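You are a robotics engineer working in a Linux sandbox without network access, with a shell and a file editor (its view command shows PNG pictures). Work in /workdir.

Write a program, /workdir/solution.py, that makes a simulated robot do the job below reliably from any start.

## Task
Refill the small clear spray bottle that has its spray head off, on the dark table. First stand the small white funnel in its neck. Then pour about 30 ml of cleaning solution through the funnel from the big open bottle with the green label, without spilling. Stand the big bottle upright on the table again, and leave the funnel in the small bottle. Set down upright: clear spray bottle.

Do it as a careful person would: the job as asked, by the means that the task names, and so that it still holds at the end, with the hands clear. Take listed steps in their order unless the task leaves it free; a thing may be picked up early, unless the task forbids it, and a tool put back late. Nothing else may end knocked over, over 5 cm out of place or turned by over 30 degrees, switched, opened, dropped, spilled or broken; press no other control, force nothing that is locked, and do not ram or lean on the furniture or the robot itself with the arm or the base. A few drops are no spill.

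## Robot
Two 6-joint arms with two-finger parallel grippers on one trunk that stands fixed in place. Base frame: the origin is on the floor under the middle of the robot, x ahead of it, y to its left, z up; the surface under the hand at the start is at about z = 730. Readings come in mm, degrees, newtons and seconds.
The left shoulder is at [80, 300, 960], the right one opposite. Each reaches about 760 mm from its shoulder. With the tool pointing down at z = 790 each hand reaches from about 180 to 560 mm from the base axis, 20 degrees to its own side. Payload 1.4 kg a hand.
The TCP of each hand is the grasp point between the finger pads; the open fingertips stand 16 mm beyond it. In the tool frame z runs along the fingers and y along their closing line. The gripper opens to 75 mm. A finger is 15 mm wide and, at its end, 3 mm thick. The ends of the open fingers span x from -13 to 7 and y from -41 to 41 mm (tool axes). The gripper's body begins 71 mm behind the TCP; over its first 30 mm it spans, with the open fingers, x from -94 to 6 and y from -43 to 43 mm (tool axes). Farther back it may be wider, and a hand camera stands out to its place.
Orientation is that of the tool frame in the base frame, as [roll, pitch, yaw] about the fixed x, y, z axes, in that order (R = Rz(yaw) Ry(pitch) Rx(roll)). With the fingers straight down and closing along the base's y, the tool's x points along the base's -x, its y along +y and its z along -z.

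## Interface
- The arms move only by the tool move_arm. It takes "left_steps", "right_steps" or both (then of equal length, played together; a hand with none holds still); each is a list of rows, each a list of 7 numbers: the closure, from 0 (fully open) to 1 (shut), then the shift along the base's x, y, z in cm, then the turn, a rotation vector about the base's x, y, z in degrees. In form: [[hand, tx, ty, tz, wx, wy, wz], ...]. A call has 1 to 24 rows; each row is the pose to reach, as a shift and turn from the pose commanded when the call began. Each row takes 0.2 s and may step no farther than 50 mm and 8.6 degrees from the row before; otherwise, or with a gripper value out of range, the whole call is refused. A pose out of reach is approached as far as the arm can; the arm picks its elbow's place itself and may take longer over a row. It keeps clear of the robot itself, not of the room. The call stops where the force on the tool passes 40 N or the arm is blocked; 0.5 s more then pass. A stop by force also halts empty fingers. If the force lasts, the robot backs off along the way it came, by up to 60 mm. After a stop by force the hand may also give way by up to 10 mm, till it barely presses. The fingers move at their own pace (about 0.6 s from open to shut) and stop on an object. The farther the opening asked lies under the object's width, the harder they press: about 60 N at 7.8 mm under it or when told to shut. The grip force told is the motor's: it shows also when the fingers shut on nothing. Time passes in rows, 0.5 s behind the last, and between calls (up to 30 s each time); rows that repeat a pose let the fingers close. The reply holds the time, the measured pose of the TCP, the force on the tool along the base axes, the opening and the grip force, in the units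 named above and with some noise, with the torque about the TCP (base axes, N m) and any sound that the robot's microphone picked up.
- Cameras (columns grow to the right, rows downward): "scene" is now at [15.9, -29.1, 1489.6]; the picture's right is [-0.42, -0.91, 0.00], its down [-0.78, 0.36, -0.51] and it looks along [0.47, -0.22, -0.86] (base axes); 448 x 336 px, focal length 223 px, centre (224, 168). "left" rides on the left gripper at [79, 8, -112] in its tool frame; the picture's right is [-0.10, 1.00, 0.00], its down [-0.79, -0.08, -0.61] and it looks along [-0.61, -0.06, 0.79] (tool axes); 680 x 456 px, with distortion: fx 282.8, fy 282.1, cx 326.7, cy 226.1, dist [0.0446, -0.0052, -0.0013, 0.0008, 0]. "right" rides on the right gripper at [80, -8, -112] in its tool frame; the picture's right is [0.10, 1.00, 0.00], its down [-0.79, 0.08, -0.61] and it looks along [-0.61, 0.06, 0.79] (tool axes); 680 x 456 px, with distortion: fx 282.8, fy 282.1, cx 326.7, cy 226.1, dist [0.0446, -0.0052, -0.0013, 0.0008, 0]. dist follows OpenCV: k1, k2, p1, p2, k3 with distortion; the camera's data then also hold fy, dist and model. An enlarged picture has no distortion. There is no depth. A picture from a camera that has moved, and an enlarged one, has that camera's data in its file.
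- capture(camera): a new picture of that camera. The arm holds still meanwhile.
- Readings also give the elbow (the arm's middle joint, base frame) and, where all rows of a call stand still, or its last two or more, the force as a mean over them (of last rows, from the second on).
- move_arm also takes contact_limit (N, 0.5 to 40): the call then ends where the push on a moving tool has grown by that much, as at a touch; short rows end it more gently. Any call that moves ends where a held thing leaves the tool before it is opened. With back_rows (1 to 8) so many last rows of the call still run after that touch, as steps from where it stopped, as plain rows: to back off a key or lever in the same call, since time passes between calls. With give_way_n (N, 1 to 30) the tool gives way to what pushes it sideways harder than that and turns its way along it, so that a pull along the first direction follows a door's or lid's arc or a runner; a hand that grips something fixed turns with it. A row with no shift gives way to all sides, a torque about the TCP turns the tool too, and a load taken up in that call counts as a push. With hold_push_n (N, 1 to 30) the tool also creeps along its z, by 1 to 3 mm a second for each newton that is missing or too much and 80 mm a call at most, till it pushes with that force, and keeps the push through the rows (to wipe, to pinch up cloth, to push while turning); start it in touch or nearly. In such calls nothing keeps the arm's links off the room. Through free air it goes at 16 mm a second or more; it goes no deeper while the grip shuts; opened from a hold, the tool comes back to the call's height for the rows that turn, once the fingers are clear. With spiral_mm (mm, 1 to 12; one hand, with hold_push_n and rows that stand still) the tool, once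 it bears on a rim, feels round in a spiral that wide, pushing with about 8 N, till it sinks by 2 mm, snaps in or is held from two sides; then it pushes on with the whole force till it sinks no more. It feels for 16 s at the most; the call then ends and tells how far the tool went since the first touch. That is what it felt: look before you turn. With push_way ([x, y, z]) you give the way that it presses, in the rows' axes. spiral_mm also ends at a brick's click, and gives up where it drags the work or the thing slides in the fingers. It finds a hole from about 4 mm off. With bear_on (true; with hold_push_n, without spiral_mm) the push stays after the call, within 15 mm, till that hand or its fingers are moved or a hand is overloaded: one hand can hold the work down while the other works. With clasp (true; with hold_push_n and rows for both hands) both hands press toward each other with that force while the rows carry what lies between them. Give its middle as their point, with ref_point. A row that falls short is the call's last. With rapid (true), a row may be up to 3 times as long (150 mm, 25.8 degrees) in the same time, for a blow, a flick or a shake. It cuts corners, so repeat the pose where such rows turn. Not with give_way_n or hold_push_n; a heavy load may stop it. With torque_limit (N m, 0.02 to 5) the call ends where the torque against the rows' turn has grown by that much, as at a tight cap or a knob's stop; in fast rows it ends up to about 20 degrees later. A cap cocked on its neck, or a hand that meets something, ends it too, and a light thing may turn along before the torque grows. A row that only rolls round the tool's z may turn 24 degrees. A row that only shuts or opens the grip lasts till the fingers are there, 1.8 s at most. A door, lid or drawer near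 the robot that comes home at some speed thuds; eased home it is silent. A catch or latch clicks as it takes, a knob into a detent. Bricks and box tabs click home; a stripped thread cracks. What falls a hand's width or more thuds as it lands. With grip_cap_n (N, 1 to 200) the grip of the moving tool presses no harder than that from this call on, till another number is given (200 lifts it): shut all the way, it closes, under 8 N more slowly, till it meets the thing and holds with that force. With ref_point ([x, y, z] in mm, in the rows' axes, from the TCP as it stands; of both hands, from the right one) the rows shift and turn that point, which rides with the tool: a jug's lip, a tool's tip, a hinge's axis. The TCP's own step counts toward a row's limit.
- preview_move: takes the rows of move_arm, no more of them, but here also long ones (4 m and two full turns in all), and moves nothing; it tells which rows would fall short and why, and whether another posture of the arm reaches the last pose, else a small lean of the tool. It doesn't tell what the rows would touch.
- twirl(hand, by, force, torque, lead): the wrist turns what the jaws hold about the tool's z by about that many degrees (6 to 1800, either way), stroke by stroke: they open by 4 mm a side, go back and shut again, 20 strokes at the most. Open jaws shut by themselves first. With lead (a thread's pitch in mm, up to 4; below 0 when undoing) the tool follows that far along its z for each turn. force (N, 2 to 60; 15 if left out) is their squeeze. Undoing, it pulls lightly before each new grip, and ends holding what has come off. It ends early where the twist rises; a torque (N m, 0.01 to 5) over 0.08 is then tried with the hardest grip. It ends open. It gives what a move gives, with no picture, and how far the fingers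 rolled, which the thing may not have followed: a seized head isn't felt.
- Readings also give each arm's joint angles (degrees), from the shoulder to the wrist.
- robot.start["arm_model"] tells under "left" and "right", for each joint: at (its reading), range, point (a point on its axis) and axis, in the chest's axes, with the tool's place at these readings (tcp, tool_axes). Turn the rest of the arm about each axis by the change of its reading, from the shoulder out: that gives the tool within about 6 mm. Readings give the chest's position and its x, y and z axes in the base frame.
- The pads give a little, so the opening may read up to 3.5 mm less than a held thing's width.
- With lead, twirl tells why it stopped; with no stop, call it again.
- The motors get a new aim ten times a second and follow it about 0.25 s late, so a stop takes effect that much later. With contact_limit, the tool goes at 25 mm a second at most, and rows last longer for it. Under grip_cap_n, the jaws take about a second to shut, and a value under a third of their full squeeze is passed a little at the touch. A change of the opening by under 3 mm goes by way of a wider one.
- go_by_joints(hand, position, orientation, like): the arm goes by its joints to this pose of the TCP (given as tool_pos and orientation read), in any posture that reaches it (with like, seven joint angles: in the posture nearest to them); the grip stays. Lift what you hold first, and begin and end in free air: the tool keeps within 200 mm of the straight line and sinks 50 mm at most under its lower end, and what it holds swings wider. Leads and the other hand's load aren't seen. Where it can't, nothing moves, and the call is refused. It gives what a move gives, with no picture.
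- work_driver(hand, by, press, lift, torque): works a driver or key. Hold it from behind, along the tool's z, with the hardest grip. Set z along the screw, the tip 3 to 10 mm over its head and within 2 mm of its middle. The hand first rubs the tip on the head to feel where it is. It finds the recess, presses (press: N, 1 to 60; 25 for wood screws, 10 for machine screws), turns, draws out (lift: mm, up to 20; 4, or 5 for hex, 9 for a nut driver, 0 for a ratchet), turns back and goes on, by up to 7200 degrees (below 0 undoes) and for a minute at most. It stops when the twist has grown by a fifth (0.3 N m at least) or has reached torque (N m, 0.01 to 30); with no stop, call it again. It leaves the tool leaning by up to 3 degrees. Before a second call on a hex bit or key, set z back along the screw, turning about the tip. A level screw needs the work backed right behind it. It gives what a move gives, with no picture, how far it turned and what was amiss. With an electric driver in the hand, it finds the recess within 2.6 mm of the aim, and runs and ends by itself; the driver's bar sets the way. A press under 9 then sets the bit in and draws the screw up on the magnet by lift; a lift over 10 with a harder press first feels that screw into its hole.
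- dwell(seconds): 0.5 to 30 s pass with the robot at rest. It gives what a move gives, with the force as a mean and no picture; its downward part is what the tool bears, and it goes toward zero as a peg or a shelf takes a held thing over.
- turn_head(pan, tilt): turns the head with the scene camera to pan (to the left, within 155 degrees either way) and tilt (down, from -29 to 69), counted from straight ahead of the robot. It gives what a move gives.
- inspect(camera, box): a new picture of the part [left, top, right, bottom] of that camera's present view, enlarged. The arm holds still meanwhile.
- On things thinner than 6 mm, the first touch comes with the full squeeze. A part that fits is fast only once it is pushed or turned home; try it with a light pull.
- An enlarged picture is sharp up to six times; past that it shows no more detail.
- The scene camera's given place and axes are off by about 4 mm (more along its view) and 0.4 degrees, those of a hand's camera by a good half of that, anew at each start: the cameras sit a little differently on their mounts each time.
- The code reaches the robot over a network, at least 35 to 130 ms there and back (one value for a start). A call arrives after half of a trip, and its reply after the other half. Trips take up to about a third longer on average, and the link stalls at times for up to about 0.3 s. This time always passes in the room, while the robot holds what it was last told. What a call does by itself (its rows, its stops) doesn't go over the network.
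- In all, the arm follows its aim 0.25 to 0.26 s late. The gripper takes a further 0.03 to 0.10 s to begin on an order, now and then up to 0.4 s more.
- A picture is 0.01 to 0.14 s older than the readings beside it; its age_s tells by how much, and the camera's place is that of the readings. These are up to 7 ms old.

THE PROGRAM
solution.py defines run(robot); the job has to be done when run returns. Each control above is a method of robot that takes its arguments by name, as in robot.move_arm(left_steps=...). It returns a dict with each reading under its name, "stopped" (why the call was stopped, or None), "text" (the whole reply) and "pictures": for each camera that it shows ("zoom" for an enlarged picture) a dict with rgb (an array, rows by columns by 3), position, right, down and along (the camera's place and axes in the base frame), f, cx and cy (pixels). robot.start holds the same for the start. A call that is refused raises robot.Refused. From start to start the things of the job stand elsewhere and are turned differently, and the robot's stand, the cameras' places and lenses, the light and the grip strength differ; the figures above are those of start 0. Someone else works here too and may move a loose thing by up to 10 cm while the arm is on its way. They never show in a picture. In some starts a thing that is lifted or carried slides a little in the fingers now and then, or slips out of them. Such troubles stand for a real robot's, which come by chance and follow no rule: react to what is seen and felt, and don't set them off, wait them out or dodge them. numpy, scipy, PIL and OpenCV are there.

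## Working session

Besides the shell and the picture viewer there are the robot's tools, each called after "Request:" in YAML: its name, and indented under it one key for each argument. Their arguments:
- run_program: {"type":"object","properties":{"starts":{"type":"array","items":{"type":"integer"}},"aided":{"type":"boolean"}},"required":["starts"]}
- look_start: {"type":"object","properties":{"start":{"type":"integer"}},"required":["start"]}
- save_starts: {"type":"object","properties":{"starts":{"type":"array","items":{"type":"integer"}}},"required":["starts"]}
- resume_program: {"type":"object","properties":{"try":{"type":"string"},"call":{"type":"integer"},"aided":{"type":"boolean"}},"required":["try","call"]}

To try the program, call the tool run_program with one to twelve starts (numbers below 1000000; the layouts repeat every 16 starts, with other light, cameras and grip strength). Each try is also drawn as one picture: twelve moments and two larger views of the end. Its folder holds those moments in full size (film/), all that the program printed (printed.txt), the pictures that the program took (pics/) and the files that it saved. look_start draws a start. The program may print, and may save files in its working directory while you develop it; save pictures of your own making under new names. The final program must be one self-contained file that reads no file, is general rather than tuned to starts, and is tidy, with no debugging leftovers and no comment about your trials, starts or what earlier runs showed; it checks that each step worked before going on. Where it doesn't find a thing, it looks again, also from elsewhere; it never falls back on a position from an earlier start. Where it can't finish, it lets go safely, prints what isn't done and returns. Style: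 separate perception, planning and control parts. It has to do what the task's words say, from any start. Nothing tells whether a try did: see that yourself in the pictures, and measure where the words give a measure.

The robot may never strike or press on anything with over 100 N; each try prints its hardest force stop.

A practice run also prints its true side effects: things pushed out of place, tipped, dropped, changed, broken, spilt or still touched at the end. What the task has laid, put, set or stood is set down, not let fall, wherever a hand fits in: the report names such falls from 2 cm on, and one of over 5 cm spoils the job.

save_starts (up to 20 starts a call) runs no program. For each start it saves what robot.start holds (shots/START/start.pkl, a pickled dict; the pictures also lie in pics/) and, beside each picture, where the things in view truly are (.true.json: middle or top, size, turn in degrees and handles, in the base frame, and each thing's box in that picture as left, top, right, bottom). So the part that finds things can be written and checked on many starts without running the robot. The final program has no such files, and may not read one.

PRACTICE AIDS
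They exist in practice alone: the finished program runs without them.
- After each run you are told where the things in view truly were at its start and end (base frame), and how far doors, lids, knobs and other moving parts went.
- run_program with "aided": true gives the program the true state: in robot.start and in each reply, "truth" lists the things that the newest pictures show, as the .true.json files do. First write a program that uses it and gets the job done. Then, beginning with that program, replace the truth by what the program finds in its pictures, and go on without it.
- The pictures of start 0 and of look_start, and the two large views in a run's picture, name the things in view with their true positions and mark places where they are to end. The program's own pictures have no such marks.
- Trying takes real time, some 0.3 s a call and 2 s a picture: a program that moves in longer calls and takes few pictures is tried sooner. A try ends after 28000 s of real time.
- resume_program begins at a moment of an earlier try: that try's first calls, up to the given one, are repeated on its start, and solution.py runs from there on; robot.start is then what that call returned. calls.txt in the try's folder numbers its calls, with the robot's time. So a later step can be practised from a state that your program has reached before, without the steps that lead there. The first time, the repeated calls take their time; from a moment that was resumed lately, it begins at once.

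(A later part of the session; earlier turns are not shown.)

Request:
run_program:
  starts: [1]

```text
start 1: the program ran to its end; ended at 166 s after 87 calls; force stops 0; side effects: none; picture: runs/007_start1/film.png
truly, at the start (base frame, mm): small white funnel middle [311.0, -199.0, 760.0], turned 94.0 degrees; white-topped spray bottle middle [403.0, -244.0, 777.0], turned -152.0 degrees; solution bottle middle [678.0, -285.0, 808.0], turned -49.0 degrees; dark table top [600.0, 192.0, 730.0], turned -180.0 degrees; pink spray button middle [497.0, -281.0, 837.0], slid to -0.0 (shut 0.0, open 5.0); pink spray head middle [497.0, -281.0, 805.0], turned -140.0 degrees; white spray head middle [415.0, -320.0, 740.0], turned -71.0 degrees; white spray button middle [385.0, -331.0, 741.0], slid to -0.0 (shut 0.0, open 5.0); pink-topped spray bottle middle [497.0, -281.0, 776.0], turned -140.0 degrees; dip tube of the white head middle [464.0, -306.0, 737.0], turned to 0.0 degrees (shut -32.0, open 32.0); purple spray button middle [554.0, -273.0, 837.0], slid to -0.0 (shut 0.0, open 5.0); dip tube of the pink head middle [500.0, -279.0, 756.0], turned to -0.1 degrees (shut -32.0, open 32.0); purple spray head middle [554.0, -273.0, 805.0], turned -30.0 degrees; purple-topped spray bottle middle [554.0, -273.0, 776.0], turned -30.0 degrees; blue spray head middle [470.0, 550.0, 805.0], turned 0.0 degrees; blue-topped spray bottle middle [470.0, 550.0, 776.0], turned 0.0 degrees
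truly, at the end (base frame, mm): small white funnel middle [311.0, -199.0, 760.0], turned 94.0 degrees; white-topped spray bottle middle [403.0, -244.0, 777.0], turned -152.0 degrees; solution bottle middle [678.0, -285.0, 808.0], turned -49.0 degrees; dark table top [600.0, 192.0, 730.0], turned -180.0 degrees; pink spray button middle [497.0, -281.0, 837.0], slid to -0.0 (shut 0.0, open 5.0); pink spray head middle [497.0, -281.0, 805.0], turned -140.0 degrees; purple spray button middle [554.0, -273.0, 837.0], slid to -0.0 (shut 0.0, open 5.0); purple spray head middle [554.0, -273.0, 805.0], turned -30.0 degrees; pink-topped spray bottle middle [497.0, -281.0, 776.0], turned -140.0 degrees; dip tube of the pink head middle [500.0, -279.0, 756.0], turned to -0.1 degrees (shut -32.0, open 32.0); blue spray head middle [470.0, 550.0, 805.0], turned 0.0 degrees; purple-topped spray bottle middle [554.0, -273.0, 776.0], turned -30.0 degrees; blue-topped spray bottle middle [470.0, 550.0, 776.0], turned 0.0 degrees; dip tube of the purple head middle [550.0, -274.0, 756.0], turned to -0.1 degrees (shut -32.0, open 32.0); green spray button middle [580.0, 570.0, 839.0], slid to -0.0 (shut 0.0, open 5.0); green spray head middle [580.0, 570.0, 807.0], turned -120.0 degrees
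truly, parts that move: pink spray button slides from 0 (shut) to 5 (open) mm: -0 at the start, -0 to -0 on the way, -0 at the end; white spray button slides from 0 (shut) to 5 (open) mm: -0 at the start, -0 to -0 on the way, -0 at the end; dip tube of the white head turns from -32 (shut) to 32 (open) degrees: 0 at the start, 0 to 0 on the way, 0 at the end; purple spray button slides from 0 (shut) to 5 (open) mm: -0 at the start, -0 to -0 on the way, -0 at the end; dip tube of the pink head turns from -32 (shut) to 32 (open) degrees: -0.1 at the start, -0.1 to -0.1 on the way, -0.1 at the end; dip tube of the purple head turns from -32 (shut) to 32 (open) degrees: -0.1 at the start, -0.1 to -0.1 on the way, -0.1 at the end; green spray button slides from 0 (shut) to 5 (open) mm: -0 at the start, -0 to -0 on the way, -0 at the end
r [-0.11  0.41 -0.19 -0.06  0.03 -0.15]
dith2 err [ 0.02  0.32 -0.27  0.06 -0.05  0.00]
dith2 err [ 0.10  0.34 -0.40  0.27  0.22  0.09]
dith2 err [-0.01  0.19 -0.09  0.05  0.05  0.10]
dith2 err [-0.12  0.31 -0.39 -0.15 -0.04 -0.11]
== dith2 [ 0.02  0.24 -0.15  0.01  0.05  0.01] [ 0.09  0.15  0.20  0.11  0.09  0.09]
dith1big err [-0.01  0.02  0.17 -0.01  0.06  0.06]
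dith1big err [ 0.02  0.28 -0.26  0.21 -0.14 -0.04]
dith1big err [-0.06 -0.23  0.47 -0.04 -0.26  0.02]
dith1big err [-0.19  0.16 -0.16  0.07 -0.04 -0.01]
dith1big err [-0.15  0.13 -0.26  0.09 -0.11 -0.25]
dith1big err [-0.11  0.12  0.13  0.04 -0.13  0.01]
dith1big err [-0.05  0.27  0.30 -0.17 -0.13  0.04]
dith1big err [ 0.02  0.16  0.21 -0.11 -0.03 -0.07]
dith1big err [-0.12  0.09  0.21 -0.01 -0.16 -0.07]
dith1big err [-0.06  0.15  0.01 -0.09 -0.09 -0.05]
== dith1big [-0.07  0.12  0.08 -0.00 -0.10 -0.03] [ 0.07  0.14  0.23  0.11  0.08  0.08]
mono 1 1 [-0.19 -0.51 -0.12 -0.37 -0.28 -0.23] [ 0.07  0.10  0.13  0.13  0.10  0.13]
[[-0.33 -0.19 -0.22 -0.12 -0.10 -0.15 -0.22 -0.15]
 [-0.56 -0.56 -0.57 -0.50 -0.50 -0.48 -0.64 -0.29]
 [-0.11  0.12 -0.05  0.01 -0.18 -0.22 -0.30 -0.24]
 [-0.41 -0.49 -0.64 -0.31 -0.34 -0.29 -0.28 -0.23]
 [-0.37 -0.20 -0.36 -0.14 -0.24 -0.19 -0.42 -0.32]
 [-0.39 -0.23 -0.35 -0.11 -0.27 -0.09 -0.34 -0.02]]
mono 1 -1 [ 0.27  0.71  0.39  0.20  0.27  0.35] [ 0.09  0.10  0.11  0.08  0.14  0.11]
[[ 0.16  0.12  0.30  0.21  0.38  0.32  0.35  0.35]
 [ 0.74  0.85  0.66  0.71  0.82  0.77  0.54  0.60]
 [ 0.31  0.24  0.56  0.40  0.52  0.49  0.32  0.27]
 [ 0.20  0.35  0.08  0.24  0.15  0.15  0.16  0.23]
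 [ 0.13  0.08  0.45  0.12  0.35  0.38  0.40  0.24]
 [ 0.42  0.18  0.42  0.22  0.46  0.38  0.47  0.28]]
mono 4 1 [-0.12 -0.48 -0.08 -0.21 -0.36 -0.13] [ 0.08  0.09  0.16  0.20  0.13  0.10]
[[-0.04 -0.07 -0.04 -0.29 -0.13 -0.22 -0.07 -0.13]
 [-0.58 -0.53 -0.34 -0.36 -0.42 -0.46 -0.57 -0.57]
 [-0.11 -0.29 -0.16 -0.30  0.02  0.10  0.18 -0.11]
 [-0.46 -0.23  0.16 -0.00 -0.10 -0.38 -0.27 -0.41]
 [-0.29 -0.34 -0.37 -0.58 -0.27 -0.48 -0.14 -0.42]
 [-0.22 -0.12  0.06 -0.17 -0.08 -0.25 -0.06 -0.22]]
mono 4 -1 [ 0.25  0.73  0.39  0.34  0.21  0.35] [ 0.08  0.08  0.12  0.11  0.10  0.15]
[[ 0.11  0.24  0.24  0.17  0.29  0.26  0.29  0.42]
 [ 0.61  0.68  0.70  0.80  0.82  0.82  0.61  0.79]
 [ 0.36  0.58  0.43  0.16  0.41  0.44  0.48  0.29]
 [ 0.26  0.30  0.22  0.41  0.45  0.22  0.29  0.56]
 [ 0.11  0.14  0.19  0.22  0.32  0.22  0.10  0.39]
 [ 0.09  0.40  0.26  0.47  0.20  0.52  0.34  0.55]]
real 225 cpu 2
```

```bash
cd /workdir; ls; ls src dev runs; wc -l src/*.py dev/*.py
```

```text
__pycache__
dev
pics
runs
shots
solution.py
src
start0
dev:
a1.py
all_left.png
all_right.png
all_scene.png
build.sh
e1.py
e2.py
e3.py
e4.py
e5.py
kin.py
lib0.py
m.png
m2.png
mont.py
rect.py
rows.py
sf.py
summ.py
t1.py
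t2.py
t3.py
t4.py
tail.py
vis.py

runs:
002_start0
003_start0
004_start0
005_start0
006_start0
007_start1

src:
a_head.py
b_fit.py
d_kin.py
f_ctl.py
   99 src/a_head.py
  261 src/b_fit.py
  167 src/d_kin.py
  194 src/f_ctl.py
   13 dev/a1.py
   18 dev/e1.py
   20 dev/e2.py
   12 dev/e3.py
   46 dev/e4.py
   28 dev/e5.py
   27 dev/kin.py
   39 dev/lib0.py
   11 dev/mont.py
   23 dev/rect.py
   13 dev/rows.py
    8 dev/sf.py
    9 dev/summ.py
   11 dev/t1.py
    8 dev/t2.py
   32 dev/t3.py
   15 dev/t4.py
   44 dev/tail.py
   37 dev/vis.py
 1135 total
```

```bash
cd /workdir; cat src/a_head.py src/b_fit.py
```

```text
"""Stand the funnel in the open spray bottle and pour 30 ml of solution through it.

Units are millimetres and degrees; places are in the robot's base frame.
The file has four parts: perception, planning, control and the job itself.
"""
from dataclasses import dataclass

import cv2
import numpy as np
from scipy import ndimage
from scipy.spatial.transform import Rotation

TABLE_Z = 730.0
UP = np.array([0.0, 0.0, 1.0])


def unit(v):
    v = np.asarray(v, float)
    return v / np.maximum(np.linalg.norm(v, axis=-1, keepdims=True), 1e-9)


def turn(vector):
    """Rotation matrix of a rotation vector."""
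    return Rotation.from_rotvec(np.asarray(vector, float), degrees=True).as_matrix()


def turn_vector(matrix):
    return Rotation.from_matrix(matrix).as_rotvec(degrees=True)


def turn_between(a, b):
    """Rotation vector of the shortest turn that takes direction a to direction b."""
    return unit(np.cross(a, b)) * angle_between(a, b)


def angle_between(a, b):
    return float(np.degrees(np.arctan2(np.linalg.norm(np.cross(a, b)), np.dot(a, b))))


def heading(yaw):
    return np.array([np.cos(np.radians(yaw)), np.sin(np.radians(yaw)), 0.0])


def yaw_of(v):
    return float(np.degrees(np.arctan2(v[1], v[0])))


def across(axis):
    """Two unit vectors square to an axis and to each other."""
    first = unit(np.cross(axis, np.eye(3)[np.argmin(np.abs(axis))]))
    return first, np.cross(axis, first)


@dataclass
class Pose:
    """A rigid frame: its origin and its axes (columns)."""
    p: np.ndarray
    R: np.ndarray

    def out(self, local):
        return np.asarray(local, float) @ self.R.T + self.p

    def into(self, point):
        return (np.asarray(point, float) - self.p) @ self.R

    def shifted(self, shift):
        return Pose(self.p + shift, self.R)

    def turned(self, vector, about):
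        R = turn(vector)
        return Pose(about + R @ (self.p - about), R @ self.R)

    def toward(self, other, part):
        return Pose(self.p + part * (other.p - self.p), turn(part * turn_vector(other.R @ self.R.T)) @ self.R)


@dataclass
class Place:
    """Where a round thing is: the middle of its foot and the way of its axis."""
    foot: np.ndarray
    axis: np.ndarray

    def at(self, height):
        return self.foot + height * self.axis

    def out_of(self, frame):
        return Place(frame.out(self.foot), frame.R @ self.axis)

    def into(self, frame):
        return Place(frame.into(self.foot), self.axis @ frame.R)


def standing(xy):
    return Place(np.array([xy[0], xy[1], TABLE_Z]), UP)


def tool_axes(yaw, pitch):
    """Axes of a tool that heads along yaw and points down by pitch, its fingers level."""
    return turn([0, 0, yaw]) @ turn([0, pitch - 90, 0]) @ np.diag([-1.0, 1.0, -1.0])


# ======================================================================================
# Perception
# ======================================================================================

class View:
    """An enlarged (and so undistorted) picture with its camera."""

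    def __init__(self, picture):
        self.rgb = np.asarray(picture["rgb"], np.float32)
        self.size = self.rgb.shape[1::-1]
        axes = np.array([picture["right"], picture["down"], picture["along"]], float).T
        self.frame = Pose(np.array(picture["position"], float), Rotation.from_matrix(axes).as_matrix())
        self.f = float(picture["f"])
        self.centre = np.array([picture["cx"], picture["cy"]], float) - 0.5
        self.hidden = np.zeros(self.rgb.shape[:2], np.uint8)
        self._tones = {}

    def project(self, points):
        local = self.frame.into(points)
        return self.centre + self.f * local[..., :2] / np.maximum(local[..., 2:], 1.0)

    def ray(self, pixels):
        flat = (np.asarray(pixels, float) - self.centre) / self.f
        return unit(np.concatenate([flat, np.ones_like(flat[..., :1])], -1) @ self.frame.R.T)

    def on_level(self, pixels, z):
        ray = self.ray(pixels)
        return self.frame.p + ray * ((z - self.frame.p[2]) / np.minimum(ray[..., 2:], -1e-3))

    def scale(self, point):
        """Pixels to the millimetre at a point."""
        return self.f / max(self.frame.into(point)[2], 1.0)

    def hide(self, points, margin=0.0):
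        """Marks the hull of some points as covered by something else."""
        local = self.frame.into(points)
        points = points[local[:, 2] > 15]
        if len(points) > 2:
            hull = cv2.convexHull(np.clip(self.project(points), -2e4, 2e4).astype(np.int32))
            cv2.fillConvexPoly(self.hidden, hull, 1)
            width = int(2 * margin * self.scale(points.mean(0)))
            if width > 0:
                cv2.polylines(self.hidden, [hull], True, 1, width)

    def hide_balls(self, centres, radii):
        for centre, radius in zip(centres, radii):
            way = centre - self.frame.p
            if self.frame.into(centre)[2] > radius + 15:
                self.hide(circle(centre, unit(way), radius, 16))

    def sees(self, pixels, border=2):
        inside = np.all((pixels >= border) & (pixels <= np.array(self.size) - 1 - border), -1)
        return inside & (sample(self.hidden, pixels, cv2.INTER_NEAREST) == 0)

    def tones(self, blur):
        """Log brightness and the green-to-red tint, in which the table is lowest."""
        if blur not in self._tones:
            logs = np.log(cv2.GaussianBlur(self.rgb, (0, 0), blur) + 12)
            self._tones[blur] = np.dstack([logs @ np.float32([0.25, 0.65, 0.1]), logs[..., 1] - logs[..., 0]])
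        return self._tones[blur]


def sample(image, pixels, method=cv2.INTER_LINEAR):
    """Values of an image at an array of pixel places."""
    flat = np.asarray(pixels, np.float32).reshape(-1, 2)
    padded = np.pad(flat, ((0, 1024 - len(flat) % 1024), (0, 0))).reshape(-1, 1024, 2)
    values = cv2.remap(image, padded, None, method, borderMode=cv2.BORDER_REPLICATE)
    return values.reshape(-1, *image.shape[2:])[:len(flat)].reshape(np.shape(pixels)[:-1] + image.shape[2:])


def circle(centre, axis, radius, count):
    first, second = across(axis)
    angles = np.linspace(0, 2 * np.pi, count, endpoint=False)[:, None]
    return centre + radius * (np.cos(angles) * first + np.sin(angles) * second)


def bottle_profile(radius, heel, shoulder, neck_radius, neck_foot):
    """(radius, height) along a bottle's body: round heel, straight wall, round shoulder."""
    angles = np.radians(np.linspace(0, 90, 9))
    foot = np.c_[radius - heel + heel * np.sin(angles), heel - heel * np.cos(angles)][::2]
    top = np.c_[neck_radius + (radius - neck_radius) * np.cos(angles), shoulder + (neck_foot - shoulder) * np.sin(angles)]
    return np.vstack([foot, top])


@dataclass
class Shape:
    """A round thing as convex parts, each a list of (radius, height), and rings that show."""
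    name: str
    parts: list
    rings: list
    opaque: bool = False

    def __post_init__(self):
        self.parts = [np.array(part, float) for part in self.parts]
        self.radius, self.height = np.vstack(self.parts).max(0)

    def surface(self, place, profile=None, count=72):
        profile = np.vstack(self.parts) if profile is None else np.asarray(profile, float)
        spokes = circle(0, place.axis, 1, count)
        return (place.foot + profile[:, None, :1] * spokes + profile[:, None, 1:] * place.axis).reshape(-1, 3)

    def outline(self, view, place, count=160):
        """Points of the edges that the thing shows in a view, with their outward normals there."""
        loops = []
        for profile in self.parts + [[ring] for ring in self.rings]:
            points = self.surface(place, profile)
            pixels = view.project(points)
            hull = cv2.convexHull(pixels.astype(np.float32), returnPoints=False)[:, 0]
            loops.append((points[np.r_[hull, hull[0]]], pixels[np.r_[hull, hull[0]]]))
        step = sum(np.linalg.norm(np.diff(pixels, axis=0), axis=1).sum() for _, pixels in loops) / count
        margin = 0.5 * view.scale(place.foot)
        all_points, all_normals = [], []
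        for index, (points, pixels) in enumerate(loops):
            sides = np.diff(pixels, axis=0)
            run = np.r_[0, np.cumsum(np.linalg.norm(sides, axis=1))]
            marks = np.arange(0, run[-1], max(step, 1e-3))
            side = np.searchsorted(run, marks, "right") - 1
            part = ((marks - run[side]) / np.maximum(run[side + 1] - run[side], 1e-9))[:, None]
            spots = points[side] * (1 - part) + points[side + 1] * part
            normals = unit(sides[side][:, ::-1] * [1, -1])
            keep = np.ones(len(spots), bool)
            for other, (_, border) in enumerate(loops[:len(self.parts)]):
                if other == index:
                    continue
                depth = depth_inside(border, view.project(spots))
                if index >= len(self.parts):
                    keep &= np.abs(depth) > margin
                elif self.opaque or other > index:
                    keep &= depth < -margin
                else:
                    keep &= (depth < -margin) | ((spots - place.foot) @ place.axis > self.parts[index][0, 1] + 1)
            all_points.append(spots[keep])
            all_normals.append(normals[keep])
        return np.vstack(all_points), np.vstack(all_normals)


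def depth_inside(border, pixels):
    """How far pixels lie inside a closed convex border (below zero outside)."""
    normals = unit(np.diff(border, axis=0)[:, ::-1] * [1, -1])
    return np.min(np.sum(border[:-1] * normals, 1) - pixels @ normals.T, axis=1)


FUNNEL = Shape("funnel", [[(5.2, 0), (5.5, 24)], [(5.5, 24), (26, 54), (26, 60)]], [(26, 60)], opaque=True)
SMALL = Shape("spray bottle", [bottle_profile(19, 3, 68, 8.7, 79.3), [(8.7, 81), (8.7, 94)]], [(18, 1.5)])
BIG = Shape("solution bottle", [bottle_profile(32, 4, 119, 10.5, 139.5), [(10.5, 142), (10.5, 155.5)]], [])
CAPPED = Shape("capped bottle", [bottle_profile(16, 3, 69, 8.5, 78), [(10.5, 80), (10.5, 93), (5.5, 113)]], [(15, 1.5)])


class Fingertips:
    """The outer edges of both fingers as the hand's own camera sees them, to be fitted like a shape."""

    name, height = "fingertips", 0.0
    EDGE = [(1.7, 16.0), (2.7, 14.6), (3.5, 11.8), (5.0, 3.2), (7.4, -10.0)]

    def __init__(self, tool, opening):
        edge = np.array(self.EDGE)
        marks = np.interp(np.arange(30), [0, 4, 8, 18, 29], np.arange(5))
        y, z = (np.interp(marks, np.arange(5), column) for column in edge.T)
        self.points = np.vstack([tool.out(np.c_[np.full(30, 5.0), side * (opening / 2 + y), z]) for side in (-1, 1)])
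        self.place = Place(self.points.mean(0), UP)

    def outline(self, view, place, count=None):
        points = self.points + place.foot - self.place.foot
        edges = view.project(points).reshape(2, -1, 2)
        normals = unit(np.gradient(edges, axis=1)[..., ::-1] * [1, -1])
        inward = np.sign(np.sum(normals[:, -1] * (edges[::-1, -1] - edges[:, -1]), 1))
        return points, (normals * inward[:, None, None]).reshape(-1, 2)


def edge_strength(slope, blur):
    """How much a change of tones, per pixel outward, looks like a thing's border: 0 to 1."""
    bright, tint = -slope[..., 0] * blur, -slope[..., 1] * blur
    step = np.maximum(bright, -0.5 * bright) + 1.5 * np.clip(tint, -0.005, 0.03)
    step = np.maximum(step, 0)
    return step ** 2 / (step ** 2 + 0.045 ** 2), step


def search(view, shape, guess, reach, distances=(1.0,)):
    """Slides a thing's outline over a view, up to reach from a guess. Returns the best place."""
    middle = guess.at(shape.height / 2)
    shrink = min(1.0, 1.1 / view.scale(middle))
    tones = cv2.resize(view.tones(0.8 / shrink), None, fx=shrink, fy=shrink, interpolation=cv2.INTER_AREA)
    slopes = np.stack(np.gradient(tones, axis=(1, 0)), -1)
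    free = cv2.resize(view.hidden, tones.shape[1::-1], interpolation=cv2.INTER_NEAREST) == 0
    ways = [heading(yaw)[:2] for yaw in range(0, 360, 20)]
    span = int(reach * view.scale(middle) * shrink) + 1
    neutral = 0.3
    maps = [np.pad(np.where(free, cv2.dilate(edge_strength(slopes @ way.astype(np.float32), 1.0)[0], np.ones((2, 2))), neutral),
                   2 * span, constant_values=neutral) for way in ways]
    best = (-1.0, guess)
    for distance in distances:
        place = Place(guess.foot + (distance - 1) * (middle - view.frame.p), guess.axis)
        points, normals = shape.outline(view, place, 110)
        pixels = np.round((view.project(points) + 0.5) * shrink).astype(int) + span
        total = np.zeros((2 * span + 1, 2 * span + 1), np.float32)
        for (u, v), way in zip(pixels, np.argmax(normals @ np.transpose(ways), 1)):
            window = maps[way][max(v, 0):v + 2 * span + 1, max(u, 0):u + 2 * span + 1]
            total += window if window.shape == total.shape and min(u, v) >= 0 else neutral
        v, u = np.unravel_index(np.argmax(total), total.shape)
        if total[v, u] / len(points) > best[0]:
            shift = np.array([u - span, v - span, 0]) / shrink / view.scale(place.at(shape.height / 2))
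            best = (total[v, u] / len(points), Place(place.foot + view.frame.R @ shift, guess.axis))
    return best[1]


@dataclass
class Sighting:
    """A fitted place, the share of the outline in sight and the share of that found as edges."""
    place: Place
    seen: float
    match: float


def fit(view, shape, start, prior, shift_sd, tilt_sd, loose=2.5):
    """Moves a thing's outline from start onto the edges of a view, held weakly to a prior place."""
    place = start
    stiffness = 1 / np.r_[np.broadcast_to(shift_sd, 3), np.radians([tilt_sd] * 3)] ** 2
    scale = view.scale(start.at(shape.height / 2))
    seen = match = 0.0
    for width in np.r_[np.geomspace(max(loose * scale, 1.5), 1.0, 9), 0.8, 0.8]:
        points, normals = shape.outline(view, place)
        pixels = view.project(points)
        keep = view.sees(pixels)
        seen = keep.mean()
        if keep.sum() < 15:
            return Sighting(place, seen, 0.0)
        points, normals, pixels = points[keep], normals[keep], pixels[keep]
        offsets, strength = edges_along(view, pixels, normals, width)
        likely = strength * np.exp(-0.5 * (offsets / width) ** 2)
        chosen = np.argmax(likely, 1)[:, None]
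        miss = np.take_along_axis(offsets, chosen, 1)[:, 0]
        weight = np.take_along_axis(likely, chosen, 1)[:, 0]
        match = float(np.mean(np.max(np.minimum(2 * strength, 1) * (np.abs(offsets) < max(1.0, 0.35 * scale)), 1)))
        local = view.frame.into(points)
        pull = np.c_[normals, -np.sum(normals * local[:, :2], 1) / local[:, 2]] * (view.f / local[:, 2:])
        pull = pull @ view.frame.R.T
        middle = place.at(shape.height / 2)
        jacobian = np.c_[pull, np.cross(points - middle, pull)]
        weight = weight / (1.5 * width) ** 2
        back = np.r_[prior.at(shape.height / 2) - middle, np.cross(place.axis, prior.axis)]
        step = np.linalg.solve((jacobian.T * weight) @ jacobian + np.diag(stiffness),
                               jacobian.T @ (weight * miss) + stiffness * back)
        axis = turn(np.degrees(step[3:])) @ place.axis
        place = Place(middle + step[:3] - axis * shape.height / 2, axis)
    return Sighting(place, float(seen), match)


def edges_along(view, pixels, normals, width):
    """Edges on lines through pixels along normals: their offsets and strengths (0 between edges)."""
    blur = 0.8 if width < 3 else 1.6
    steps = np.arange(-np.ceil(2.5 * width) - 2, np.ceil(2.5 * width) + 3)
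    sideways = normals[:, ::-1] * [1, -1]
    lines = pixels[:, None] + steps[:, None] * normals[:, None]
    tones = sum(sample(view.tones(blur), lines + side * sideways[:, None]) for side in (-1.5, 0, 1.5)) / 3
    strength, step = edge_strength(np.gradient(tones, axis=1), blur + 0.4)
    before, here, after = step[:, :-2], step[:, 1:-1], step[:, 2:]
    peak = (here >= before) & (here > after) & view.sees(lines[:, 1:-1], 0)
    offsets = steps[1:-1] + np.clip(0.5 * (before - after) / np.minimum(before - 2 * here + after, -1e-9), -0.5, 0.5)
    return offsets, strength[:, 1:-1] * peak
```

```bash
cd /workdir; cat src/d_kin.py src/f_ctl.py
```

```text
# ======================================================================================
# Planning
# ======================================================================================

JOINTS = [0, 1, 3, 4, 5, 6]
FULL_OPENING = 75.0
BEAM = (np.array([-75.0, -415.0, 820.0]), np.array([157.0, 415.0, 892.0]))
MAST = np.array([[-35.0, 0.0, z, 45.0] for z in range(900, 1500, 60)])

# A finger from its tip to its root: z, lowest x and thickness in the tool frame.
FINGER = np.array([[16, -7, 3], [4, -14, 5], [-10, -28, 8], [-24, -44, 13], [-40, -66, 19], [-54, -97, 24], [-70, -97, 24]], float)
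FINGER_EDGE = 6.0


def hand_balls(opening):
    """Balls (x, y, z, radius) that cover the hand in the tool frame, the fingers first."""
    balls = []
    for z, low, thickness in (FINGER[1:] + FINGER[:-1]) / 2:
        radius = max(thickness / 2, 4) + 1.5
        for x in np.linspace(low + radius, FINGER_EDGE - radius, int((FINGER_EDGE - low) / radius / 1.8) + 1):
            balls += [(x, side * (opening + thickness) / 2, z, radius) for side in (-1, 1)]
    balls += [(x, y, -82, 16) for x in (-83, -58, -33, -8) for y in (-30, 0, 30)]
    balls += [(-44, 0, -112, 31), (-44, 0, -140, 31), (-44, 0, -165, 36), (86, 0, -120, 26)]
    balls += [(x, 0, -120, 12) for x in (0, 20, 40, 60)]
    return np.array(balls, float)


def finger_hulls(opening):
    """Convex pieces of the fingers and of the gripper's front, in the tool frame."""
    hulls = [np.array([[x, y, z] for x in (-97, 6) for y in (-62, 62) for z in (-66, -92)], float)]
    for side in (-1, 1):
        for pair in zip(FINGER, FINGER[1:]):
            hulls.append(np.array([[x, side * (opening / 2 + y), z]
                                   for z, low, thickness in pair for x in (low, FINGER_EDGE) for y in (0, thickness)]))
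    return hulls


def thing_balls(shape, place):
    """Balls that cover a round thing."""
    balls = []
    for part in shape.parts:
        low, high = part[0, 1], part[-1, 1]
        for height in np.linspace(low + 4, high - 4, int((high - low) / 18) + 2):
            radius = np.interp(height, part[:, 1], part[:, 0])
            ring = shape.surface(place, [(radius - 5, height)], 8) if radius > 11 else [place.at(height)]
            balls += [(*point, 6 if radius > 11 else radius) for point in ring]
    return np.array(balls)


class Arm:
    """Kinematics of one arm; every method takes many postures at once."""

    def __init__(self, start, side):
        model = start["arm_model"][side]
        chest = Pose(np.array(start["chest position"], float), np.array(start["chest axes"], float).T)
        self.zero = np.array(model["at"], float)[JOINTS]
        self.limits = np.array(model["range"], float)[JOINTS]
        self.pivots = chest.out(model["point"])[JOINTS]
        self.axes = unit(np.array(model["axis"], float)[JOINTS] @ chest.R.T)
        self.tool = Pose(chest.out(model["tcp"]), Rotation.from_matrix(chest.R @ np.array(model["tool_axes"]).T).as_matrix())
        self.base = self.pivots[0]

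    def chain(self, joints):
        """The tool's origins and axes, and each joint's pivot and axis."""
        joints = np.atleast_2d(joints)
        R, shift = np.tile(np.eye(3), (len(joints), 1, 1)), np.zeros((len(joints), 3))
        pivots, axes = [], []
        for pivot, axis, angle in zip(self.pivots, self.axes, (joints - self.zero).T):
            pivots.append(R @ pivot + shift)
            axes.append(R @ axis)
            R = R @ turn(angle[:, None] * axis)
            shift = pivots[-1] - R @ pivot
        return R @ self.tool.p + shift, R @ self.tool.R, np.stack(pivots, 1), np.stack(axes, 1)

    def poses(self, joints):
        return [Pose(p, R) for p, R in zip(*self.chain(joints)[:2])]

    def solve(self, poses, seed=None):
        """Joint angles for poses, and whether each pose is reached."""
        want_p, want_R = np.array([pose.p for pose in poses]), np.array([pose.R for pose in poses])
        joints = np.tile([0.0, 20.0, 100.0, 20.0, 90.0, 0.0] if seed is None else seed, (len(poses), 1))
        if seed is None:
            way = want_p + want_R @ [-44, 0, -165] - self.base
            joints[:, 0] = np.degrees(np.arctan2(way[:, 1], way[:, 0])) * self.axes[0, 2]
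        miss = np.full(len(poses), np.inf)
        for _ in range(30):
            busy = miss > 0.01
            if not busy.any():
                break
            p, R, pivots, axes = self.chain(joints[busy])
            error = np.c_[want_p[busy] - p, 200 * np.radians(turn_vector(want_R[busy] @ R.transpose(0, 2, 1)))]
            miss[busy] = np.linalg.norm(error, axis=1)
            slopes = np.concatenate([np.cross(axes, p[:, None] - pivots), 200 * axes], 2)
            step = np.degrees(np.linalg.solve(slopes @ slopes.transpose(0, 2, 1) + 25 * np.eye(6), slopes @ error[..., None])[..., 0])
            step /= np.maximum(np.abs(step).max(1, keepdims=True) / 25, 1)
            joints[busy] = np.clip(joints[busy] + step, *self.limits.T)
        return joints, miss < 0.5

    def leeway(self, joints):
        """Degrees left to the nearest joint limit, stretched elbow or straight wrist."""
        limits = self.limits + [[0, 0], [0, 0], [22, 0], [0, 0], [15, -15], [0, 0]]
        return np.minimum(joints - limits[:, 0], limits[:, 1] - joints).min(-1)

    def balls(self, joints, tool_balls):
        """Centres and radii of balls that cover the hand, what it holds and the arm's links."""
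        p, R, pivots, axes = self.chain(joints)
        wrist = p + R @ [-44, 0, -165]
        outward = unit(np.cross(axes[:, 3], pivots[:, 3] - wrist))
        outward *= np.sign(np.sum(outward * (pivots[:, 4] - wrist), 1))[:, None]
        links = [wrist + 35 * outward, wrist + 65 * outward]
        links += [pivots[:, 3] + part * (pivots[:, 2] - pivots[:, 3]) for part in np.linspace(0, 1, 6)]
        links += [pivots[:, 2] + part * (pivots[:, 1] - pivots[:, 2]) for part in (0.2, 0.4, 0.6)]
        centres = np.concatenate([p[:, None] + tool_balls[:, :3] @ R.transpose(0, 2, 1), np.stack(links, 1)], 1)
        return centres, np.r_[tool_balls[:, 3], 38, 38, 40, 38, 38, 38, 42, 48, 42, 36, 36]


def post(shape, place):
    """An upright cylinder (x, y, radius, top) round a thing."""
    ends = np.array([place.foot, place.at(shape.height)])
    lean = np.linalg.norm(ends[1, :2] - ends[0, :2])
    return np.r_[ends.mean(0)[:2], shape.radius + lean / 2, ends[:, 2].max() + shape.radius * lean / shape.height]


@dataclass
class Obstacles:
    """What an arm keeps clear of: upright cylinders, walls (normal, offset) and balls."""
    posts: np.ndarray
    walls: np.ndarray
    balls: np.ndarray

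    def gap_to_things(self, centres, radii):
        if not len(self.posts):
            return np.full(centres.shape[:-1], 999.0)
        side = np.linalg.norm(centres[..., None, :2] - self.posts[:, :2], axis=-1) - self.posts[:, 2]
        over = centres[..., None, 2] - self.posts[:, 3]
        return (np.hypot(np.maximum(side, 0), np.maximum(over, 0)) + np.minimum(np.maximum(side, over), 0)).min(-1) - radii

    def gap_to_room(self, centres, radii):
        """To the walls, the robot's beam and mast, and the other arm."""
        gap = np.linalg.norm(np.maximum(np.maximum(BEAM[0] - centres, centres - BEAM[1]), 0), axis=-1)
        for x, y, offset in self.walls:
            gap = np.minimum(gap, offset - centres[..., :2] @ [x, y])
        squares = np.sum(centres ** 2, -1)[..., None] - 2 * centres @ self.balls[:, :3].T + np.sum(self.balls[:, :3] ** 2, 1)
        return np.minimum(gap, (np.sqrt(np.maximum(squares, 0)) - self.balls[:, 3]).min(-1)) - radii

    def gap(self, arm, joints, tool_balls, held_balls=None):
        """The least clearance in each posture; only the held thing may meet the table."""
        every = tool_balls if held_balls is None else np.vstack([held_balls, tool_balls])
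        centres, radii = arm.balls(joints, every)
        table = (centres[..., 2] - TABLE_Z - radii)[:, len(every) - len(tool_balls):]
        return np.minimum(np.minimum(self.gap_to_things(centres, radii), self.gap_to_room(centres, radii)).min(1), table.min(1))


def straight(arm, poses, seed=None, step=15.0):
    """Joint angles along straight lines through poses, or None where the arm can't follow them."""
    dense = [poses[0]]
    for first, second in zip(poses, poses[1:]):
        length = max(np.linalg.norm(second.p - first.p), 3 * np.linalg.norm(turn_vector(second.R @ first.R.T)))
        dense += [first.toward(second, part) for part in np.linspace(0, 1, int(length / step) + 2)[1:]]
    joints, reached = arm.solve(dense, seed)
    return joints if reached.all() and np.abs(np.diff(joints, axis=0)).max() < 25 else None


def joint_line(first, second):
    return np.linspace(first, second, int(np.abs(second - first).max() / 2.5) + 2)


# ======================================================================================
# Control
# ======================================================================================

class Trouble(Exception):
    """A step didn't work out."""


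# How far each joint's command has to lead before friction lets the joint move.
DEAD_BAND = np.array([0.27, 0.62, 0.45, 0.47, 0.35, 0.28])


class Camera:
    """Takes enlarged pictures of a place; frame() tells where the camera is."""

    def __init__(self, rig, name):
        picture = rig.robot.start["pictures"][name]
        self.rig, self.name, self.lens = rig, name, View(picture)
        self.bend = picture.get("dist", [0.0])[0]

    def frame(self):
        return self.lens.frame

    def pixels(self, points):
        local = self.frame().into(points)
        flat = local[:, :2] / np.maximum(local[:, 2:], 1.0)
        return self.lens.centre + self.lens.f * flat * (1 + self.bend * np.minimum(np.sum(flat ** 2, 1, keepdims=True), 3))

    def zoom(self, points=None, margin=0.0):
        """A picture of some points and a margin round them, or of the whole view."""
        size = np.array(self.lens.size, float)
        middle, half = size / 2, size / 2
        if points is not None:
            pixels = self.pixels(points)
            low, high = np.clip(pixels.min(0), 0, size), np.clip(pixels.max(0), 0, size)
            margin *= self.lens.f / max(self.frame().into(points.mean(0))[2], 60)
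            half = size * np.clip(((high - low + 2 * margin) / size).max(), 1 / 6, 1) / 2
            middle = np.clip((low + high) / 2, half, size - half)
        box = [int(round(edge)) for edge in (*(middle - half), *(middle + half))]
        view = self.placed(View(self.rig.robot.inspect(camera=self.name, box=box)["pictures"]["zoom"]))
        self.rig.mask(view, self.name)
        return view

    def placed(self, view):
        self.lens.frame = view.frame
        return view


class HandCamera(Camera):
    def __init__(self, rig, hand):
        super().__init__(rig, hand.side)
        self.hand = hand
        self.mount = Pose(hand.pose.into(self.lens.frame.p), hand.pose.R.T @ self.lens.frame.R)

    def frame(self):
        return Pose(self.hand.pose.out(self.mount.p), self.hand.pose.R @ self.mount.R)

    def placed(self, view):
        view.frame = self.frame()
        return view

    def calibrate(self):
        """Corrects the camera's place on the hand by where it sees the fingertips."""
        tips = Fingertips(self.hand.pose, self.hand.opening)
        view = self.zoom(tips.points, 12)
        view.hidden[:] = 0
        sighting = fit(view, tips, search(view, tips, tips.place, 7), tips.place, 2.0, 0.001, loose=1.5)
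        if sighting.match > 0.6:
            self.mount = self.mount.shifted((tips.place.foot - sighting.place.foot) @ self.hand.pose.R)
        return sighting.match > 0.6


class Hand:
    """One arm and its gripper. Commands lead each joint by its friction and its sag."""

    def __init__(self, rig, side):
        self.rig, self.side = rig, side
        self.arm = Arm(rig.robot.start, side)
        self.read(rig.robot.start)
        self.aim, self.aim_joints = self.pose, self.joints
        self.sag = np.zeros(6)
        self.closure = 0.0
        self.held = None
        self.camera = HandCamera(rig, self)

    def read(self, reply):
        self.pose = Pose(np.array(reply[f"{self.side}_tool_pos"], float),
                         Rotation.from_euler("xyz", reply[f"{self.side}_orientation"], degrees=True).as_matrix())
        rounded = np.array(reply[f"{self.side}_joint angles"], float)[JOINTS]
        self.joints = self.arm.solve([self.pose], rounded)[0][0]
        self.opening = float(reply[f"{self.side}_opening"])
        self.grip_force = float(reply[f"{self.side}_grip_force"])
        self.force = np.array(reply[f"{self.side}_wrist_force"], float)

    def send(self, poses, closures=None, **options):
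        """Plays one row for each pose. Returns why the call stopped, or None."""
        closures = [self.closure] * len(poses) if closures is None else closures
        rows = [[float(value) for value in (closure, *(pose.p - self.aim.p) / 10, *turn_vector(pose.R @ self.aim.R.T))]
                for pose, closure in zip(poses, closures)]
        reply = self.rig.take(self.rig.robot.move_arm(**{f"{self.side}_steps": rows}, **options))
        self.closure = closures[-1]
        stop = reply["stopped"] or ("out of reach" if "out of reach" in reply["text"] else None)
        if stop:
            self.aim, self.aim_joints, self.sag = self.pose, self.joints, np.zeros(6)
        else:
            self.aim = poses[-1]
        return stop

    def play(self, path, learn=True):
        """One call through a few postures, each joint led by its dead band in the way it goes."""
        lead = np.clip(self.aim_joints + self.sag - self.joints, -DEAD_BAND, DEAD_BAND)
        start, anchor, commands = self.joints, self.joints, []
        for joints in path:
            moving = np.abs(joints - anchor) > 0.06
            lead = np.where(moving, np.sign(joints - anchor) * DEAD_BAND, lead)
            anchor = np.where(moving, joints, anchor)
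            commands.append(np.clip(anchor + lead - self.sag, *(self.arm.limits + [0.3, -0.3]).T))
        stop = self.send(self.arm.poses(commands))
        if stop:
            raise Trouble(f"the {self.side} arm was stopped: {stop}")
        self.aim_joints = commands[-1]
        if learn:
            driven = np.abs(anchor - start) > 0.06
            self.sag += np.where(driven, np.clip(0.7 * (self.joints - anchor), -1.0, 1.0), 0)

    def follow(self, path, speed=150.0, learn=True):
        """Goes along a path of joint angles, easing in and out; speed is the hand's, in mm/s."""
        path = np.vstack([self.joints, path])
        p, R = self.arm.chain(path)[:2]
        steps = np.maximum(np.linalg.norm(np.diff(p, axis=0), axis=1),
                           6 * np.linalg.norm(turn_vector(R[1:] @ R[:-1].transpose(0, 2, 1)), axis=1))
        run = np.r_[0, np.cumsum(np.maximum(steps, 2.5 * np.abs(np.diff(path, axis=0)).max(1)) + 1e-6)]
        rows = run[-1] / (0.2 * min(speed, 170))
        calls = int(rows / 18) + 1
        count = min(int(np.ceil(1.2 * rows / calls)) + 1, 24)
        pace = np.minimum(np.minimum(np.arange(count) + 1, count - np.arange(count) - 0.5), 3.0)
        for call in range(calls):
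            marks = (call + np.cumsum(pace) / pace.sum()) * run[-1] / calls
            self.play(np.array([np.interp(marks, run, column) for column in path.T]).T, learn)

    def go(self, pose, speed=60.0, within=None, learn=True):
        """Goes straight to a pose; with within, corrects till the tool is that near to it."""
        for _ in range(4):
            path = straight(self.arm, [self.pose, pose], self.joints)
            if path is None:
                raise Trouble(f"the {self.side} arm can't reach {np.round(pose.p)}")
            self.follow(path[1:], speed, learn)
            if within is None or np.linalg.norm(self.pose.p - pose.p) < within:
                break

    def set_opening(self, opening, rows=2, force=None):
        closures = np.linspace(self.closure, np.clip(1 - opening / FULL_OPENING, 0, 1), rows + 1)[1:]
        options = {} if force is None else {"grip_cap_n": force}
        return self.send([self.aim] * rows, list(closures), **options)

    def tool_balls(self):
        return hand_balls(self.opening)

    def held_balls(self):
        return None if self.held is None else thing_balls(*self.held)


class Rig:
    """The robot: two hands and the head's camera."""

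    def __init__(self, robot):
        self.robot = robot
        self.hands = {side: Hand(self, side) for side in ("left", "right")}
        self.head = Camera(self, "scene")

    def take(self, reply):
        for hand in self.hands.values():
            hand.read(reply)
        return reply

    def other(self, hand):
        return self.hands["left" if hand.side == "right" else "right"]

    def turn_head(self, pan, tilt):
        self.take(self.robot.turn_head(pan=float(pan), tilt=float(tilt)))
        return self.head.zoom()

    def mask(self, view, camera):
        """Marks what the robot itself hides in a view."""
        view.hide(np.array([[x, y, z] for x, y, z in np.stack(np.meshgrid(*np.transpose(BEAM)), -1).reshape(-1, 3)]))
        for hand in self.hands.values():
            margin = 1.5 if camera == hand.side else 6.0
            for hull in finger_hulls(hand.opening):
                view.hide(hand.pose.out(hull), margin)
            if camera != hand.side:
                centres, radii = hand.arm.balls(hand.joints, hand.tool_balls())
                view.hide_balls(centres[0][radii > 11.9], radii[radii > 11.9] + margin)
```

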